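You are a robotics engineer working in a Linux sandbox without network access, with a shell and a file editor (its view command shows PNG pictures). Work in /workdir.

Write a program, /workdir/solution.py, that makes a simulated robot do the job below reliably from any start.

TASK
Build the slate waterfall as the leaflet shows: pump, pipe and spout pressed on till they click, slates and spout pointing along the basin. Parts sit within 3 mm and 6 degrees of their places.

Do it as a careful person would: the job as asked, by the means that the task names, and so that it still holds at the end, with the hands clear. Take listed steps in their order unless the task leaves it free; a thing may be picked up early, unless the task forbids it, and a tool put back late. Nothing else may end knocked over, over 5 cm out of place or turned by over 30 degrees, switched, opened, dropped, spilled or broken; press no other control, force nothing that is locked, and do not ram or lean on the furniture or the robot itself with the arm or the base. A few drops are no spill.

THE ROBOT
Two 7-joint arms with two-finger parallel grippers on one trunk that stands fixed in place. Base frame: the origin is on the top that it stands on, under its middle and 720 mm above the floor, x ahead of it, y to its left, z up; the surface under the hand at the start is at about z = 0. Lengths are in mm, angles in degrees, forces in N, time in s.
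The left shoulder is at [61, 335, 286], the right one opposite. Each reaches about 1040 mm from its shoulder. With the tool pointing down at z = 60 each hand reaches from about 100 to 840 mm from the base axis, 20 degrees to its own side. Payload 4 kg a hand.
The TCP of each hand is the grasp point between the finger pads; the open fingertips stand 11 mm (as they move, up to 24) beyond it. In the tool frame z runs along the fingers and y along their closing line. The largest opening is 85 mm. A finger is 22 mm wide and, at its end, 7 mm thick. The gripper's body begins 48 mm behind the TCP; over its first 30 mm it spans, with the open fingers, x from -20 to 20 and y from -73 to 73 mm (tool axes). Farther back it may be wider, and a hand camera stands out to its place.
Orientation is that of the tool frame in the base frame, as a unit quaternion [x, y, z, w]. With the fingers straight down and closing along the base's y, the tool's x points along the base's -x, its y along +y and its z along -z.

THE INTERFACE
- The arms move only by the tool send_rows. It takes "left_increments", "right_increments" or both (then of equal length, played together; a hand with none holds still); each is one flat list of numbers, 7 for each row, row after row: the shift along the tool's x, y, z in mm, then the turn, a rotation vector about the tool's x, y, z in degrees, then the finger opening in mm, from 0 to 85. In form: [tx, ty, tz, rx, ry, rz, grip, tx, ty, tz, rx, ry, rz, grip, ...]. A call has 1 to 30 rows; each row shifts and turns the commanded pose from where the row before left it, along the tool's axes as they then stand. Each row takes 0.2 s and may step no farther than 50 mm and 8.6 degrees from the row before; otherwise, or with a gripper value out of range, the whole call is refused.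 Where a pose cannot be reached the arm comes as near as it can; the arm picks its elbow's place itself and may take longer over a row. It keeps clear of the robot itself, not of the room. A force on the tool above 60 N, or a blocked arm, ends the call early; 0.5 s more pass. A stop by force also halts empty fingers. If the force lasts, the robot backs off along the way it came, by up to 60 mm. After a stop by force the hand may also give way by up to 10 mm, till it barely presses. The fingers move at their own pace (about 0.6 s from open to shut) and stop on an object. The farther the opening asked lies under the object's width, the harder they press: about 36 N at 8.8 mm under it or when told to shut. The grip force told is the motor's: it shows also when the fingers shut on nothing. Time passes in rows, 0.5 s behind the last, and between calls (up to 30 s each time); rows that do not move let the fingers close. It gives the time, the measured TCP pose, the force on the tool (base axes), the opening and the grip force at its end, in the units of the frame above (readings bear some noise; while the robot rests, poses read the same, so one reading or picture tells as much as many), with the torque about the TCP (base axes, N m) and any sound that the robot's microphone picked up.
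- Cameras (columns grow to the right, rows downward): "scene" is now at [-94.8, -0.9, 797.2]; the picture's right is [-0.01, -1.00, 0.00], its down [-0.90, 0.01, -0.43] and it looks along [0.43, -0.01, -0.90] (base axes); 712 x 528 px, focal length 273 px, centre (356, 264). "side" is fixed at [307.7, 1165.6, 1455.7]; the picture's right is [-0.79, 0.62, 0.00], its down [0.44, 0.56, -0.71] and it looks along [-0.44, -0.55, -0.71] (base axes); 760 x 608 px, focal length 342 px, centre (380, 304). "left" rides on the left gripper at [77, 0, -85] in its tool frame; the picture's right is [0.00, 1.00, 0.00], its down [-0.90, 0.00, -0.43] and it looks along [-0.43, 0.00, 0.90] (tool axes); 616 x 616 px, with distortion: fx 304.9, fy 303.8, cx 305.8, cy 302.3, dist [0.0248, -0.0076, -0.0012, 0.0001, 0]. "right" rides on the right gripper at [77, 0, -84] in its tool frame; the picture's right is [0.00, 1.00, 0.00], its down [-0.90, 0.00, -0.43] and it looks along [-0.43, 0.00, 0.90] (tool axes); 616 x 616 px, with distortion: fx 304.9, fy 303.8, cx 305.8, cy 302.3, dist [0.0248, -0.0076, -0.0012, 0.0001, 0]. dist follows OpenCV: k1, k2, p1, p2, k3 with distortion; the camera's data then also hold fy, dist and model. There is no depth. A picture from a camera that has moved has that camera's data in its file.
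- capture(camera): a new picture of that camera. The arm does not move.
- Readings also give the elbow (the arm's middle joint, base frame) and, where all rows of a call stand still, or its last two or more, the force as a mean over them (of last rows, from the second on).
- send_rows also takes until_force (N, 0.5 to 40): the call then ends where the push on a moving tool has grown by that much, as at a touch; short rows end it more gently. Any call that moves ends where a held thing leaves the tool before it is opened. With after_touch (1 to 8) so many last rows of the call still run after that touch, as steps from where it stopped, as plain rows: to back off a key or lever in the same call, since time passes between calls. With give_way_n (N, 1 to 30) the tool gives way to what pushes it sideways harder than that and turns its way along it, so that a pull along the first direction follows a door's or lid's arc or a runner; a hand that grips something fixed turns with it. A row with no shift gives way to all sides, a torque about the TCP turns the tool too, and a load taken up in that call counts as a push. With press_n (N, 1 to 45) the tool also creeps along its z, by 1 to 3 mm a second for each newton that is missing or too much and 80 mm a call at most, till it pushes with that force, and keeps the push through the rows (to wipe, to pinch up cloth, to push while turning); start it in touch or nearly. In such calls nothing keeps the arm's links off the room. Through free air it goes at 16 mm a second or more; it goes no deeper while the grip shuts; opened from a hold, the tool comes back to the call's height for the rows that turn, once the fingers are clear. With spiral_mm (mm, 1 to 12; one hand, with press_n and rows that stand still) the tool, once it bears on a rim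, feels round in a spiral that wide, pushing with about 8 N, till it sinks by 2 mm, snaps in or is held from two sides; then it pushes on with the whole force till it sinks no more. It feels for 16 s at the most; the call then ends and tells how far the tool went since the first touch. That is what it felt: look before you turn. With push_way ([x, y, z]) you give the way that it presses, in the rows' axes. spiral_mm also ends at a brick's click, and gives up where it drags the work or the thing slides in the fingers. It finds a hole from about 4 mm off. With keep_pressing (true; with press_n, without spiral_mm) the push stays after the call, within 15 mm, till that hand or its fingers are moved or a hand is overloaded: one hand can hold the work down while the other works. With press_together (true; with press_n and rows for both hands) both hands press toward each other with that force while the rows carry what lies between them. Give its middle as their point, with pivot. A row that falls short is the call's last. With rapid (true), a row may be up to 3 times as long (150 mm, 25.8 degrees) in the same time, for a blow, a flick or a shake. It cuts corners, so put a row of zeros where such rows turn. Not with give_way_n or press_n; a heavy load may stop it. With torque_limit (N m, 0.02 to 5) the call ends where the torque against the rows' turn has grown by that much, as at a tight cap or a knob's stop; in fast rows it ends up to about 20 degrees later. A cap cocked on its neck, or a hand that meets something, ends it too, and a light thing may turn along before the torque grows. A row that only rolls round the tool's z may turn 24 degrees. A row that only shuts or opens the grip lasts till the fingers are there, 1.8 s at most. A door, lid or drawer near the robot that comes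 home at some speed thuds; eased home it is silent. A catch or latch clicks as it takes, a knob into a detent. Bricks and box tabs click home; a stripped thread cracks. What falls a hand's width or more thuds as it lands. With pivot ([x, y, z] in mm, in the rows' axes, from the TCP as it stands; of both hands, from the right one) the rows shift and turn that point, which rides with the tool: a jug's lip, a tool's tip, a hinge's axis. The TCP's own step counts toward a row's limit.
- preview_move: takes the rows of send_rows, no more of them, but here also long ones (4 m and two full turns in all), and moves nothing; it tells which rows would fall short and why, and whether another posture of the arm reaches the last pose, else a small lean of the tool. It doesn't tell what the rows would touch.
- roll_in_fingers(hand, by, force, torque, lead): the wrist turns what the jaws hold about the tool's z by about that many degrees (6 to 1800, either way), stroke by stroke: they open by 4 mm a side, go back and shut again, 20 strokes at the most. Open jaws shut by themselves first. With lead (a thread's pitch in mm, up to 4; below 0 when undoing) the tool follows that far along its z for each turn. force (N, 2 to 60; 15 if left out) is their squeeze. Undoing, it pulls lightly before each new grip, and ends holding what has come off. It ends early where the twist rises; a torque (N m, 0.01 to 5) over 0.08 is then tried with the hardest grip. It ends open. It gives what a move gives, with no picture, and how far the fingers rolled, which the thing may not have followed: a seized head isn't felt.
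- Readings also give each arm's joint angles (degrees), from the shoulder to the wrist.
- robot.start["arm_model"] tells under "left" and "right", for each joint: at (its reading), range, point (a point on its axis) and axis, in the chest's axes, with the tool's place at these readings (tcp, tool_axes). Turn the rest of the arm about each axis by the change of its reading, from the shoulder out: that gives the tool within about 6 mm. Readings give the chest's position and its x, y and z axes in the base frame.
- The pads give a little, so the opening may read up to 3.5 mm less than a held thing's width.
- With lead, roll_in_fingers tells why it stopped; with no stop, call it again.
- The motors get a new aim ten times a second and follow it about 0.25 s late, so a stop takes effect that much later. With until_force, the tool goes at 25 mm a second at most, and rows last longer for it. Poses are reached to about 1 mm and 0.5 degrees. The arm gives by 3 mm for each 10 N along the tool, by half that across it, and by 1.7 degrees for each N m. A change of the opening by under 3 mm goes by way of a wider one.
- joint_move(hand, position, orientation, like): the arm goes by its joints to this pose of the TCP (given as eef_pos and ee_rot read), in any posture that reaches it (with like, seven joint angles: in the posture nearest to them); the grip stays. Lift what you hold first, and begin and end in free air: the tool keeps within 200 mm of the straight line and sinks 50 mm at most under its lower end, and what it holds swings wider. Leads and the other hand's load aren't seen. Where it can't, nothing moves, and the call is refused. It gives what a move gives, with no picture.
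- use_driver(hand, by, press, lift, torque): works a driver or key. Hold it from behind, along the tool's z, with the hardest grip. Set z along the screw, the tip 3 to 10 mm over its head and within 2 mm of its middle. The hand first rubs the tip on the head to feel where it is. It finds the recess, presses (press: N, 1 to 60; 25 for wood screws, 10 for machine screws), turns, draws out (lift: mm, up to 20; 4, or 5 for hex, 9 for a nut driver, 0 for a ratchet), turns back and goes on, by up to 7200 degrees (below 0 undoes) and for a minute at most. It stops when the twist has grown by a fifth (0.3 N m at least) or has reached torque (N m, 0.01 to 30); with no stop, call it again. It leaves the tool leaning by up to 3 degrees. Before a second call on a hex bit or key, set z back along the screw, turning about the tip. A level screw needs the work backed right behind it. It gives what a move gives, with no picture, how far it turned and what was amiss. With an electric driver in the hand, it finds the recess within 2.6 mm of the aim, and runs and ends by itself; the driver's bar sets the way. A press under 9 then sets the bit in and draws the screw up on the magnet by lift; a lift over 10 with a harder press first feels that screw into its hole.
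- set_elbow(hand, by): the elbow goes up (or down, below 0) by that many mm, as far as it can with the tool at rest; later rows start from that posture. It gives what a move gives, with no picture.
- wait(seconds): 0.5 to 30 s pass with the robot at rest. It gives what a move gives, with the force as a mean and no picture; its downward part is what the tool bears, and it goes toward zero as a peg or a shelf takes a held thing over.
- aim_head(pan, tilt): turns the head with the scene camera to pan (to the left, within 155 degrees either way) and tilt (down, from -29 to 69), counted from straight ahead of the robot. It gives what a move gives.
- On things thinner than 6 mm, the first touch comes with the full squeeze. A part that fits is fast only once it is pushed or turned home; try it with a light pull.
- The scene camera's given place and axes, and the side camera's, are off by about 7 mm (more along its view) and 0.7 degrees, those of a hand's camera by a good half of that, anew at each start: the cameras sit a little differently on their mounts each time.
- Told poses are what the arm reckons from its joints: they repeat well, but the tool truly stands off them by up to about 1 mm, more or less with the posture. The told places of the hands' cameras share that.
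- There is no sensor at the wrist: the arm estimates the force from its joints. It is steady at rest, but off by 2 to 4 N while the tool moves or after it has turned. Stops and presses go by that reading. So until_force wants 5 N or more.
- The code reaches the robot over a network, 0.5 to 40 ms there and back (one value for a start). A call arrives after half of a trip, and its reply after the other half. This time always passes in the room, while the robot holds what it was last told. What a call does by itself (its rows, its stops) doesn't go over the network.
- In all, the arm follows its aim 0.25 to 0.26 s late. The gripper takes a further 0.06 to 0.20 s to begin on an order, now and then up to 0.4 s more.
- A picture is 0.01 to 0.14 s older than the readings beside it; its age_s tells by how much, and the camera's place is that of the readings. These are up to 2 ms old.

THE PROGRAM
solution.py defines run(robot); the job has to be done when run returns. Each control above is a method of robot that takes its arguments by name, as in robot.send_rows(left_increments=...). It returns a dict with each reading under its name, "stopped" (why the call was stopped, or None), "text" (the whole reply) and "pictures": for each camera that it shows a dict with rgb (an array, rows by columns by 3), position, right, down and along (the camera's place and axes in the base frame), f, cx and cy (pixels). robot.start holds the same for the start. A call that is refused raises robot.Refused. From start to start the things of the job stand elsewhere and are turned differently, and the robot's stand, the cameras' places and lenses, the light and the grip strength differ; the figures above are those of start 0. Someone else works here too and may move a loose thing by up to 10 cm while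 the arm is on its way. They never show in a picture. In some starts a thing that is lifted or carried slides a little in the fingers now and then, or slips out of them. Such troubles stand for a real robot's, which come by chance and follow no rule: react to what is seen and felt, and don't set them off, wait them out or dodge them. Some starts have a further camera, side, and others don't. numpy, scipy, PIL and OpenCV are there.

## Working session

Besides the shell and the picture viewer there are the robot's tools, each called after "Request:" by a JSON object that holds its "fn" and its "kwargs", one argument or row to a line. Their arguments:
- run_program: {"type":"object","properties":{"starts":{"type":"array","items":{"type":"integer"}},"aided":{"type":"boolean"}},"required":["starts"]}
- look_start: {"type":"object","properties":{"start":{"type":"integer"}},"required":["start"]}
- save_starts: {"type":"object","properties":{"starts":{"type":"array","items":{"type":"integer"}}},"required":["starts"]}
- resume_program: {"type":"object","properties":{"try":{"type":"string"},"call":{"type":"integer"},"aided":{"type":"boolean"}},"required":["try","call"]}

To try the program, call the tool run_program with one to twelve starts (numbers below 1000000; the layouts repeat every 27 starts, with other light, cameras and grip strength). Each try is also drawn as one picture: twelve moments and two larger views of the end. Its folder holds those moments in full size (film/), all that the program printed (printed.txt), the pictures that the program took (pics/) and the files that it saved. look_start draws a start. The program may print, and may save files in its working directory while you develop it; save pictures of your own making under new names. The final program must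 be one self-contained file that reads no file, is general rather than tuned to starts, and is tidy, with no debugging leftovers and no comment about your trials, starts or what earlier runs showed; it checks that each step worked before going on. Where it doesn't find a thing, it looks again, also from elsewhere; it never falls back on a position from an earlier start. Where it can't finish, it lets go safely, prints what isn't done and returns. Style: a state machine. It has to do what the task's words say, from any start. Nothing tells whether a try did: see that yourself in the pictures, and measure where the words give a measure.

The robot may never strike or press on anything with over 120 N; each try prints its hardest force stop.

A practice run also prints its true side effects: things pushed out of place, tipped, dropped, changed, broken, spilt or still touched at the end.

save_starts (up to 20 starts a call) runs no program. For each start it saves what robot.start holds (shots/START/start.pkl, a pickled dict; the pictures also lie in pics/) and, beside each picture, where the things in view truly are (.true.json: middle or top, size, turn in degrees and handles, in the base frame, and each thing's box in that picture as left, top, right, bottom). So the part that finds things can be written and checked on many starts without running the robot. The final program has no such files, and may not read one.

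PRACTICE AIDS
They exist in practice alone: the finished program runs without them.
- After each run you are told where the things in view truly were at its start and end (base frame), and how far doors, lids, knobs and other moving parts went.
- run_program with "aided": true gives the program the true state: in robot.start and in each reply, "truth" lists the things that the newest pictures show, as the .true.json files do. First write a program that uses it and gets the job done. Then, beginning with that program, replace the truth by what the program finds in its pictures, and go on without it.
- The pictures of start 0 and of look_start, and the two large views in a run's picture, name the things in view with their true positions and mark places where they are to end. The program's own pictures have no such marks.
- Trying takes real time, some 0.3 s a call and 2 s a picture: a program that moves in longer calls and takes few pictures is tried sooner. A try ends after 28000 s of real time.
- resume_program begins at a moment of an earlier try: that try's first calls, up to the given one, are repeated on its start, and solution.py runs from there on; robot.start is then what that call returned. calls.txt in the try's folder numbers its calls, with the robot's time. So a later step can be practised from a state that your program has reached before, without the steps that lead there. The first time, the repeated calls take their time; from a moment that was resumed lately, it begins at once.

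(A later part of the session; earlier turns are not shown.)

View /tmp/a.png

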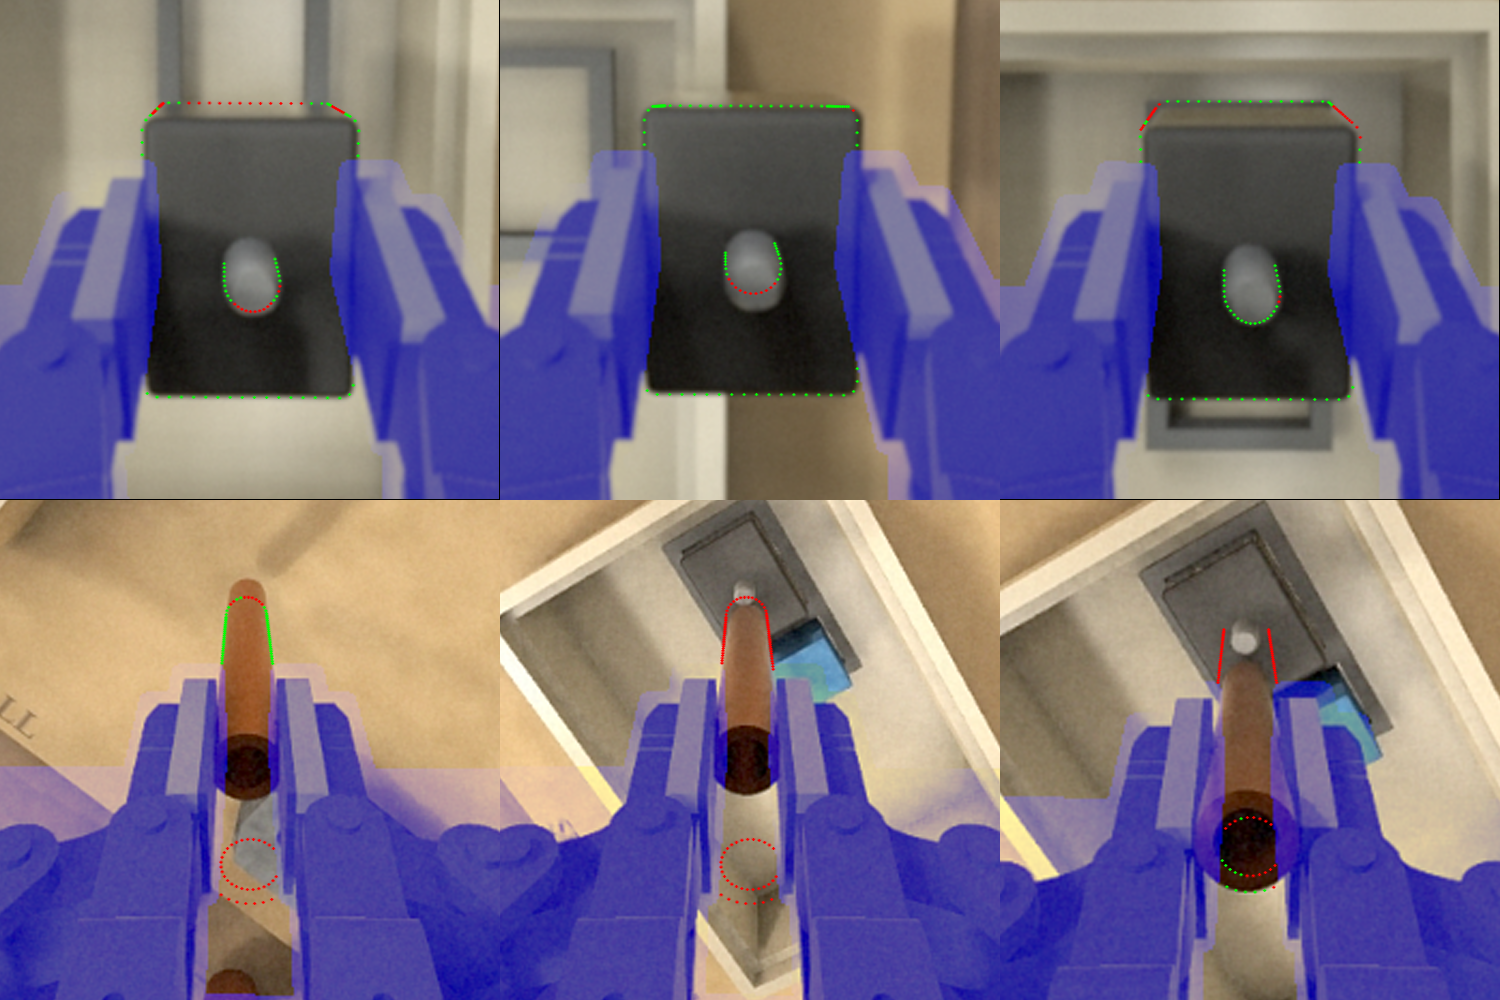

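```bash
cd /workdir; ls; wc -l src/*.py; ls dev; ls runs | tail -30
```

```text
dev
dump.py
dump2.py
pics
runs
shots
solution.py
src
start0
    23 src/00_head.py
    86 src/10_geom.py
   119 src/20_shapes.py
   239 src/25_parts.py
   129 src/30_camera.py
   145 src/35_fit.py
   209 src/37_find.py
   160 src/40_kin.py
   257 src/50_arm.py
    88 src/60_plan.py
   244 src/70_cell.py
   106 src/75_planner.py
   420 src/80_machine.py
  2225 total
b1.py
ba.py
build.py
col.py
common.py
e1.py
ed.py
exp3.py
exp4.py
explore2.py
fake.py
g1.py
g2.py
g3.py
g4.py
g5.py
held.py
layouts.py
mont.py
mount1.pkl
o0.py
o1.py
o2.py
o3.py
p1.py
par.sh
pl.py
pl2.py
q1.py
q2.py
q3.py
q4.py
q5.py
q6.py
q7.py
q8.py
q9.py
r3.sh
replay.py
s1.py
s2.py
s3.py
s4.py
slides.sh
t1.py
t2.py
t3.py
t4.py
t5.py
t6.py
tail.py
tr.sh
truthpose.py
xlib.py
004_start1
005_start1
006_start19
007_start34
007_start39
007_start45
007_start50
008_start19
008_start25
009_start0
009_start12
010_start54
010_start61
010_start66
011_start54
011_start57
011_start61
011_start63
011_start68
011_start77
012_start57
012_start61
012_start62
012_start63
012_start64
012_start65
012_start69
012_start72
012_start76
012_start78
```

```bash
cd /workdir; cat src/00_head.py src/10_geom.py src/20_shapes.py src/25_parts.py
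```

```text
"""Builds the slate waterfall of the leaflet with a two-armed robot.

Lengths are in mm, angles in degrees, poses are 4 x 4 matrices in the robot's base frame.
"""
import itertools
import re
from copy import copy
from dataclasses import dataclass, field, replace
from enum import Enum, auto
from functools import cache, cached_property

import cv2
import numpy as np
from scipy import ndimage
from scipy.optimize import least_squares
from scipy.sparse.csgraph import dijkstra
from scipy.spatial import ConvexHull
from scipy.spatial.transform import Rotation

HANDS = ("left", "right")
X_AXIS, Y_AXIS, Z_AXIS = np.eye(3)


# ---------------------------------------------------------------- poses

def shift(x=0.0, y=0.0, z=0.0):
    pose = np.eye(4)
    pose[:3, 3] = x, y, z
    return pose


def turn(axis, degrees):
    pose = np.eye(4)
    pose[:3, :3] = cv2.Rodrigues(unit(axis) * np.radians(degrees))[0]
    return pose


def twist(step):
    """The pose made of a shift and a rotation vector (degrees), six numbers in all."""
    pose = shift(*step[:3])
    pose[:3, :3] = cv2.Rodrigues(np.radians(np.asarray(step[3:6], float)))[0]
    return pose


def turn_vector(pose):
    return np.degrees(Rotation.from_matrix(pose[:3, :3]).as_rotvec())


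def inverse(pose):
    return np.linalg.inv(pose)


def carry(pose, points):
    return np.asarray(points, float) @ pose[:3, :3].T + pose[:3, 3]


def unit(vector):
    vector = np.asarray(vector, float)
    return vector / np.maximum(np.linalg.norm(vector, axis=-1, keepdims=True), 1e-12)


def length(vector):
    return np.linalg.norm(vector, axis=-1)


def angle_between(a, b):
    return float(np.degrees(np.arccos(np.clip(unit(a) @ unit(b), -1, 1))))


def heading(vector):
    return float(np.degrees(np.arctan2(vector[1], vector[0])))


def wrap(degrees, period=360.0):
    return (degrees + period / 2) % period - period / 2


def gap(a, b):
    """Distance and angle between two poses."""
    return float(length(a[:3, 3] - b[:3, 3])), float(length(turn_vector(inverse(a) @ b)))


def between(a, b, share):
    pose = a @ twist(np.r_[0, 0, 0, turn_vector(inverse(a) @ b) * share])
    pose[:3, 3] = a[:3, 3] + share * (b[:3, 3] - a[:3, 3])
    return pose


def swing(a, b):
    """The shortest turn that takes direction a to direction b."""
    axis = np.cross(a, b)
    return turn(axis, angle_between(a, b)) if length(axis) > 1e-9 else np.eye(4)


def about(point, rotation):
    return shift(*point) @ rotation @ shift(*-np.asarray(point, float))


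def tilt(pose):
    return angle_between(pose[:3, 2], Z_AXIS)


def levelled(pose, pivot=(0, 0, 0)):
    return about(carry(pose, pivot), swing(pose[:3, 2], Z_AXIS)) @ pose


TOOL_DOWN = np.diag([-1.0, 1.0, -1.0, 1.0])


# ---------------------------------------------------------------- shapes

def ring(radius, z, x=0.0, y=0.0, sides=32):
    angles = np.linspace(0, 2 * np.pi, sides, endpoint=False)
    return np.c_[x + radius * np.cos(angles), y + radius * np.sin(angles), np.full(sides, float(z))]


def oblong(x0, x1, y0, y1, z):
    return np.array([(x0, y0, z), (x1, y0, z), (x1, y1, z), (x0, y1, z)], float)


def block(x0, x1, y0, y1, z0, z1, bevel=0.0):
    insets = bevel * (1 - np.eye(3))
    return np.array([corner for dx, dy, dz in insets
                     for corner in itertools.product((x0 + dx, x1 - dx), (y0 + dy, y1 - dy), (z0 + dz, z1 - dz))])


def lathe(*profile):
    return np.vstack([ring(radius, z) for radius, z in profile])


def rod(start, end, radius):
    span = np.subtract(end, start)
    return carry(shift(*start) @ swing(Z_AXIS, span), lathe((radius, 0), (radius, length(span))))


def sphere_points(count):
    z, angle = np.linspace(-1, 1, count + 2)[1:-1], np.arange(count) * np.pi * (3 - np.sqrt(5))
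    return np.c_[np.sqrt(1 - z * z) * np.cos(angle), np.sqrt(1 - z * z) * np.sin(angle), z]


SIGHT_LINES = sphere_points(240)
OUTLINE, CREASE, MARK = range(3)


class Shape:
    """Convex solids with holes and dark marks, and the points along their edges that a camera can see.

    Each edge point lies between two faces. It is on the outline where just one of them faces the camera;
    creases and the borders of marks also show where both do. `sharp` tells which points are worth measuring.
    """

    def __init__(self, solids, holes=(), marks=(), spacing=2.0, creases_above=np.inf, sharp=lambda x, y, z: z == z):
        self.solids = [(np.asarray(corners, float), colour) for corners, colour in solids]
        self.colours = np.array([colour for _, colour in solids])
        self.corners = np.vstack([corners for corners, _ in self.solids])
        self.middle = (self.corners.min(axis=0) + self.corners.max(axis=0)) / 2
        self.radius = float(length(self.corners - self.middle).max())
        hulls = [ConvexHull(corners) for corners, _ in self.solids]
        self.planes = [np.unique(hull.equations.round(5), axis=0) for hull in hulls]
        edges = [edge for index, hull in enumerate(hulls) for edge in self.hull_edges(hull, index, creases_above)]
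        for loop, face, kind in [(loop, face, OUTLINE) for loop, face in holes] + [(m, Z_AXIS, MARK) for m in marks]:
            for a, b in zip(loop, np.roll(loop, -1, axis=0)):
                inward = unit(np.cross(Z_AXIS, b - a))
                edges.append((a, b, face, face if kind == MARK else inward, inward, kind, 0))
        rows = []
        for a, b, first, second, outward, kind, solid in edges:
            count = max(1, round(length(b - a) / spacing))
            rows += [(*(a + (b - a) * (i + 0.5) / count), *unit(b - a), *first, *second, *outward, kind, solid,
                      length(b - a) / count) for i in range(count)]
        rows = np.array(rows)
        buried = np.zeros(len(rows), bool)
        for index, planes in enumerate(self.planes):
            depth = (rows[:, :3] @ planes[:, :3].T + planes[:, 3]).max(axis=1)
            buried |= (depth < 0.05) & (rows[:, 16] != index) & (rows[:, 15] != MARK)
        rows = rows[~buried]
        self.points, self.tangents, self.first, self.second, self.outward = np.split(rows[:, :15], 5, axis=1)
        self.kinds, self.solid_of, self.spans = rows[:, 15].astype(int), rows[:, 16].astype(int), rows[:, 17]
        self.sharp = sharp(*self.points.T)

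    @staticmethod
    def hull_edges(hull, index, creases_above):
        normals = hull.equations[:, :3]
        for face, neighbours in enumerate(hull.neighbors):
            for opposite, other in enumerate(neighbours):
                bend = normals[face] @ normals[other]
                if other > face and bend < 1 - 1e-6:
                    a, b = hull.points[np.delete(hull.simplices[face], opposite)]
                    kind = CREASE if bend < 0.5 and min(a[2], b[2]) > creases_above else OUTLINE
                    yield a, b, normals[face], normals[other], unit(normals[face] + normals[other]), kind, index

    def hides(self, points, eye, grown=0.0, colours=None):
        """Which of the points (in the shape's frame) the solids, or those of the points' colours, hide from the eye."""
        hidden = np.zeros(len(points), bool)
        for planes, colour in zip(self.planes, self.colours):
            here = points @ planes[:, :3].T + planes[:, 3] - grown
            there = planes[:, :3] @ eye + planes[:, 3] - grown
            crossing = here / np.where(np.abs(here - there) < 1e-9, 1e-9, here - there)
            enters = np.where(here > 0, np.where(there > 0, 2.0, crossing), 0.0).max(axis=1)
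            leaves = np.where((here <= 0) & (there > 0), crossing, 1.0).min(axis=1)
            hidden |= (enters < leaves) & (True if colours is None else colours == colour)
        return hidden

    def seen_from(self, eye):
        """Indices of the edge points that show from the eye, and which of them are on the outline."""
        sight = eye - self.points
        first, second = (np.sum(sight * normals, axis=1) > 0 for normals in (self.first, self.second))
        index = np.flatnonzero((first != second) | (first & (self.kinds != OUTLINE)))
        index = index[~self.hides(self.points[index], eye, -0.05)]
        return index, (first != second)[index]

    @cached_property
    def outlines(self):
        """For each of SIGHT_LINES: points spread over the outline, the directions out of it, and their solids."""
        indices, directions = [], []
        for sight in SIGHT_LINES:
            eye = self.middle + 300 * sight
            index, outline = self.seen_from(eye)
            index = index[outline]
            across = np.cross(self.tangents[index], unit(eye - self.points[index]))
            across *= np.sign(np.sum(across * self.outward[index], axis=1))[:, None]
            open_ = ~self.hides(2 * (self.points[index] + 3 * unit(across)) - eye, eye, 0, self.colours[self.solid_of[index]])
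            reach = np.cumsum(self.spans[index] * length(across) * open_)
            chosen = np.searchsorted(reach, (np.arange(40) + 0.5) / 40 * reach[-1])
            indices.append(index[chosen])
            directions.append(unit(across[chosen]))
        return self.points[indices], np.array(directions), self.solid_of[indices]


# ---------------------------------------------------------------- the kit

@dataclass(eq=False)
class Grip:
    tool: np.ndarray            # the tool's pose in the part's frame
    width: float
    cost: float
    fits: bool                  # whether the part can be fitted with it, not merely moved


@dataclass(eq=False)
class Part:
    name: str
    shape: Shape
    boxes: list                 # lowest and highest corners of the boxes that enclose it
    seat: np.ndarray = None     # its place in the basin's frame
    entry: float = 0.0          # the height over its seat at which it meets what guides it
    grips: list = field(default_factory=list)
    twins: tuple = (np.eye(4),)  # the turns about its upright axis that leave it looking the same
    sides: tuple = ()           # the directions, other than down, of the faces that it can rest on
    clicks: bool = False
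    reversible: bool = False    # whether it looks the same upside down
    guide: "Part" = None        # the part that it goes on or in, if not the basin
    pose: np.ndarray = None     # where it was last seen
    fitted: bool = False
    setbacks: int = 0
    failed_grasps: list = field(default_factory=list)

    @property
    def round(self):
        return len(self.twins) > 4

    @property
    def middle(self):
        return carry(self.pose, self.shape.middle)

    @property
    def threads(self):
        """Whether it goes over the top of the pipe."""
        return self.seat[2, 3] + self.entry == PIPE_TOP

    @property
    def mouth(self):
        """Where it meets its guide, in the basin's frame."""
        return np.array([PIPE_X, PIPE_Y, PIPE_TOP]) if self.threads else carry(self.seat, (0, 0, self.entry))

    @property
    def hover(self):
        """The height over its seat at which it is clear of its guide and of the basin's rim."""
        return max(self.entry, RIM - self.seat[2, 3]) + 18

    @cached_property
    def possible_grips(self):
        """The grips that leave the part itself clear of the hand, the cheapest first."""
        boxes = Boxes([(np.eye(4), *box) for box in self.boxes])
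        return sorted((grip for grip in self.grips if boxes.clearance(*placed_balls([grip.tool], hand_balls(grip.width + 10))) > 0),
                      key=lambda grip: grip.cost)

    def lying_at(self, pose):
        """The same part as if it were elsewhere."""
        double = copy(self)
        double.pose, double.failed_grasps = pose, []
        return double

    def obstacles(self):
        return [(self.pose, low, high) for low, high in self.boxes]

    def balls(self):
        """Balls over the surface of its boxes."""
        balls = []
        for low, high in self.boxes:
            spans = [np.linspace(a + 2, b - 2, int((b - a) / 18) + 2) for a, b in zip(low, high)]
            balls += grid(*spans, 2.5)
        return np.array(balls)

    def nearest_twin(self, pose, wanted):
        """The pose that looks like the given one and is turned most nearly as the wanted one."""
        if self.round:
            return pose @ turn(Z_AXIS, heading(pose[:3, :3].T @ wanted[:3, 0]))
        return min((pose @ twin for twin in self.twins), key=lambda twin: gap(twin, wanted)[1])

    def misplacement(self, pose, wanted):
        """How far its middle is from where the wanted pose puts it, and by what angle it is turned from that."""
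        middle = shift(*self.shape.middle)
        return gap(self.nearest_twin(pose, wanted) @ middle, wanted @ middle)


def grid(xs, ys, zs, radius):
    return [(x, y, z, radius) for x in xs for y in ys for z in zs]


def spins(count):
    return tuple(turn(Z_AXIS, 360 * i / count) for i in range(count))


def grips(point, width, depths, headings=(0,), cost=0.0, fitting_lean=-1, most_lean=170, sideways=(0,)):
    """Grips that lean about their closing line, with the fingertips beyond the point by one of the depths."""
    return [Grip(shift(*point) @ turn(Z_AXIS, angle) @ turn(Y_AXIS, lean) @ TOOL_DOWN @ shift(side, 0, depth - fingertip(width)),
                 width, cost + min((lean / 30) ** 2, 2 + abs(lean) / 50) + 1.5 * rank + abs(side) / 4, abs(lean) <= fitting_lean)
            for angle in headings for lean in range(-most_lean, most_lean + 1, 10) for rank, depth in enumerate(depths)
            for side in sideways]


PIPE_X, PIPE_Y = -55.0, 18.0
FLOOR, LEDGE, RIM, PLINTH, PIPE_TOP = 8.0, 48.0, 56.0, 71.0, 165.0
POT_HOLES = ((-58.0, -40.0), (62.0, -40.0))


def make_basin():
    walls = [((-98, 66.5, 0), (98, 73, RIM)), ((-98, -73, 0), (98, -66.5, RIM)), ((96.5, -68, 0), (103, 68, RIM)),
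             ((-103, -68, 0), (-96.5, 68, RIM)), ((-97, -67, 0), (97, 67, FLOOR - 0.2))]
    ledges = [((-103, 61, 0), (103, 73, LEDGE)), ((-103, -73, 0), (103, -61, LEDGE)),
              ((91, -73, 0), (103, 73, LEDGE)), ((-103, -73, 0), (-91, 73, LEDGE))]
    pockets = [(-84.7, -78.7, -6.5, 42.5), (-31.3, -24.6, -6.5, 42.5), (0.6, 6.6, -6.5, 42.5), (-84.7, -24.6, -6.5, 0.3),
               (-84.7, -24.6, 35.7, 42.5), (-24.6, 6.6, -6.5, -0.6), (-24.6, 6.6, 36.6, 42.5)]
    solids = [(block(*np.ravel(wall, "F")), "basin") for wall in walls]
    solids += [(block(*bar, FLOOR, 16), "slate") for bar in pockets]
    shape = Shape(solids, spacing=3.5, creases_above=50, sharp=lambda x, y, z: (z > RIM - 1) | ((abs(x) < 90) & (abs(y) < 60)))
    return Part("basin", shape, walls + ledges + [((-85, -7, 0), (7, 43, 16))], np.eye(4), fitted=True)


def make_pump():
    shape = Shape([(block(-23, 23, -17, 17, 0, 28, bevel=1.2), "pump"), (lathe((4, 28), (4, 38), (3.3, 40.4)), "pump")])
    holds = (grips((0, 0, 20), 34, (8, 5), fitting_lean=60) + grips((0, 0, 20), 34, (3,), cost=2, sideways=(-16, 0, 16))
             + grips((0, 0, 18), 46, (6, 0), (90,), 0.5, sideways=(-12, 0, 12))
             + grips((0, 0, 35), 8, (5, 2), range(0, 180, 15), 3, most_lean=50, sideways=(-6, 0, 6)))
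    return Part("pump", shape, [((-23, -17, 0), (23, 17, 28)), ((-4, -4, 28), (4, 4, 40))], shift(PIPE_X, PIPE_Y, FLOOR),
                8, holds, spins(2), (X_AXIS, -X_AXIS, Y_AXIS, -Y_AXIS), clicks=True)


def make_filter():
    shape = Shape([(block(-12, 12, -18, 18, -17, 17), "filter")], creases_above=-99)
    holds = (grips((0, 0, 7), 36, (10, 6), fitting_lean=60) + grips((0, 0, 0), 36, (5, -3), sideways=(-9, 0, 9))
             + grips((0, 0, 0), 24, (4, -4), (90,), sideways=(-12, 0, 12)))
    return Part("filter block", shape, [((-12, -18, -17), (12, 18, 17))], shift(-12, PIPE_Y, FLOOR + 17), 8, holds,
                (*spins(2), turn(X_AXIS, 180), turn(Y_AXIS, 180)), (X_AXIS, Y_AXIS), reversible=True)


def make_pipe():
    shape = Shape([(lathe((6.9, 0), (6.9, 129.5)), "pipe")], marks=[ring(4.4, 129.5)])
    return Part("pipe", shape, [((-7, -7, 0), (7, 7, 129))], shift(PIPE_X, PIPE_Y, FLOOR + 28), 12.5,
                grips((0, 0, 100), 14, (17, 2, -3), fitting_lean=80, most_lean=80), spins(24), clicks=True, reversible=True)


def make_grate():
    slots = [(x, -40) for x in range(-29, 35, 9)] + [(x, y) for x in range(45, 91, 9) for y in (0, 24, 48)]
    marks = [oblong(x - 2, x + 2, y - 9, y + 9, 5) for x, y in slots] + [ring(9, 23, PIPE_X, PIPE_Y)]
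    holes = [(ring(16.5, z, x, y), face) for x, y in POT_HOLES for z, face in ((5, Z_AXIS), (0, -Z_AXIS))]
    boxes = [((-96, -66, 0), (96, 66, 5)), ((-72, 1, 5), (38, 35, 23))]
    shape = Shape([(block(*np.ravel(box, "F")), "grate") for box in boxes], holes, marks, spacing=4.5)
    return Part("grate", shape, boxes, shift(z=LEDGE), PIPE_TOP - LEDGE,
                grips((-4, PIPE_Y, 17), 34, (9.5, 6, 2), fitting_lean=60, most_lean=60))


def make_slate(name, outline, width, thickness, wedge_end, level):
    top = np.c_[outline, np.full(len(outline), thickness)]
    bend = (12 + wedge_end) / 2
    wedge = [(12, -1.3), (bend, -4.5), (wedge_end, -5.5), (wedge_end, 5.5), (bend, 4.5), (12, 1.3)]
    marks = [ring(8, thickness), np.c_[wedge, np.full(6, thickness)]]
    waist = (top + 0.7 * unit(top - top.mean(axis=0))) * [1, 1, 0.5]
    shape = Shape([(np.vstack([top, waist, top * [1, 1, 0]]), "slate")], marks=marks, creases_above=1)
    point = (shape.middle[0] - 3, 0, thickness / 2 + 1)
    holds = grips(point, width, (7.5, 4, 0), fitting_lean=60) + grips(point, width, (6, 0), (0, 180), sideways=(-14, 0, 14))
    if np.ptp(top[:, 0]) < 72:
        holds += grips(shape.middle, 69.5, (6, 1), (97, -83), 2, most_lean=60)
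    return Part(name, shape, [(shape.corners.min(axis=0), shape.corners.max(axis=0))], shift(PIPE_X, PIPE_Y, level),
                PIPE_TOP - level, holds, sides=(-X_AXIS,))


def make_spout():
    shape = Shape([(lathe((11, 0), (11, 26), (9, 28)), "brass"), (rod((0, 0, 20.3), (28, 0, 20.3), 4.1), "brass"),
                   (rod((26.4, 0, 21.8), (36.2, 0, 12.8), 4.1), "brass")], spacing=1.5)
    holds = (grips((0, 0, 16), 22, (11, 5), (0, 180), fitting_lean=60)
             + grips((0, 0, 16), 22, (8,), (-25, 25, 155, 205), 1, fitting_lean=60, most_lean=60)
             + grips((0, 0, 16), 22, (7, 0), range(0, 360, 15), 1.5, most_lean=60, sideways=(-6, 0, 6))
             + grips((27, 0, 20), 8, (7, 4), (0, 180), 3, most_lean=60) + grips((14, 0, 15), 50, (1,), (-90, 90), 2))
    return Part("spout", shape, [((-11, -11, 0), (11, 11, 28)), ((11, -4, 10), (39, 4, 25))],
                shift(PIPE_X, PIPE_Y, PIPE_TOP - 12), 12, holds, sides=(Y_AXIS, -Y_AXIS), clicks=True)


def make_fern(name, hole):
    fronds = np.vstack([ring(radius, z, sides=8) for radius, z in ((8, 50), (16, 72), (7, 91))])
    shape = Shape([(lathe((12.3, 0), (16.2, 25.5)), "pot"), (lathe((19.4, 25.5), (19.4, 40)), "pot"), (fronds, "leaf")],
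                  marks=[ring(17, 40)], sharp=lambda x, y, z: z < 41)
    boxes = [((-size, -size, low), (size, size, high)) for size, low, high in ((14, 0, 25), (18, 25, 40), (14, 40, 78), (6, 78, 91))]
    holds = grips((0, 0, 33), 39, (7, 4), fitting_lean=70, most_lean=120)
    return Part(name, shape, boxes, shift(*hole, 27), 26, holds, spins(24), (unit((1, 0, -0.28)),))


def make_kit():
    """The parts in the order of the leaflet."""
    long_outline = [(-21.7, 8.5), (-21.1, -11.7), (-11.7, -26.5), (31.6, -27.3), (80.1, -26.7), (107.8, -10.4), (108.1, 6.4),
                    (89.1, 24.2), (49.6, 27.7), (-10, 27)]
    medium_outline = [(-21.6, 8.5), (-21, -11.5), (-11.3, -22.7), (23.2, -24.2), (55.7, -23.7), (72.4, -10.6), (76.9, 4.3),
                      (61.5, 20.9), (34, 24.4), (-10, 23.7)]
    short_outline = [(-23, 8.9), (-20.6, -11.4), (-11.4, -20.2), (13.4, -20.7), (32.5, -20.4), (40.9, -10.7), (45.4, 4.2),
                     (36, 17.8), (20.2, 21.9), (-10, 20.9)]
    pump, pipe, grate = make_pump(), make_pipe(), make_grate()
    stack = [make_slate("long slate", long_outline, 56, 20, 108, PLINTH),
             make_slate("medium slate", medium_outline, 50, 22, 74, PLINTH + 20),
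             make_slate("short slate", short_outline, 44, 22, 42, PLINTH + 42), make_spout()]
    ferns = [make_fern("first fern", POT_HOLES[0]), make_fern("second fern", POT_HOLES[1])]
    for guide, parts in ((pump, [pipe]), (pipe, [grate, *stack]), (grate, ferns)):
        for part in parts:
            part.guide = guide
    return [pump, make_filter(), pipe, grate, *stack, *ferns]


# The board's frame has its origin in the middle of its top, x toward the pot rack and y toward the wall.
BOARD = ((-425, -140, -10), (425, 140, 0))
RACK = ((351, -90, 0), (399, 50, 22))
SUPPORTS = (BOARD,
            ((-473, -430, -60), (474, 375, -10)),        # bench
            ((-2000, -330, -700), (-473, 380, 152)),     # counter beside the bench
            ((474, -1000, -60), (2000, 380, 30)))        # table beside the bench
SURROUNDINGS = (RACK,
                ((282, 82, 0), (294, 94, 13)),           # peg for the spout
                ((-394, -79, 0), (-386, -71, 30)),       # peg for the pipe
                ((-535, 70, 560), (370, 380, 660)),      # shelf over the bench
                ((450, 190, 540), (2000, 380, 1100)),    # shelf over the table
                ((-2000, 370, -700), (2000, 600, 2000)),  # wall
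                ((-2000, -330, 150), (-550, 380, 220)),  # what stands on the counter
                ((700, -200, 30), (2000, 380, 250)))     # what stands on the table
BOARD_SHAPE = Shape([(block(*np.ravel(BOARD, "F")), "board")], spacing=8, creases_above=-1, sharp=lambda x, y, z: z > -1)
RACK_SHAPE = Shape([(block(*np.ravel(RACK, "F")), "rack")])
LEAFLET_ZONE = (shift(0, 156, -10) @ turn(X_AXIS, -30), (-465, 0, 0), (465, 200, 310))

# In the base frame: the robot's trunk, and all that lies outside its own space while the room is not yet known.
TRUNK = (np.eye(4), (-110, -55, 0), (55, 55, 900))
UNKNOWN_ROOM = [(np.eye(4), low, high) for low, high in (
    ((150, -900, -100), (900, 900, 150)), ((370, -900, 560), (900, 900, 900)),
    ((230, 410, 520), (900, 900, 900)), ((230, -900, 520), (900, -410, 900)))]


def furniture(board, padding=0):
    boxes = [(board, *box) for box in SUPPORTS + SURROUNDINGS] + [(board @ LEAFLET_ZONE[0], *LEAFLET_ZONE[1:])]
    return [(*box, padding) for box in boxes]
```

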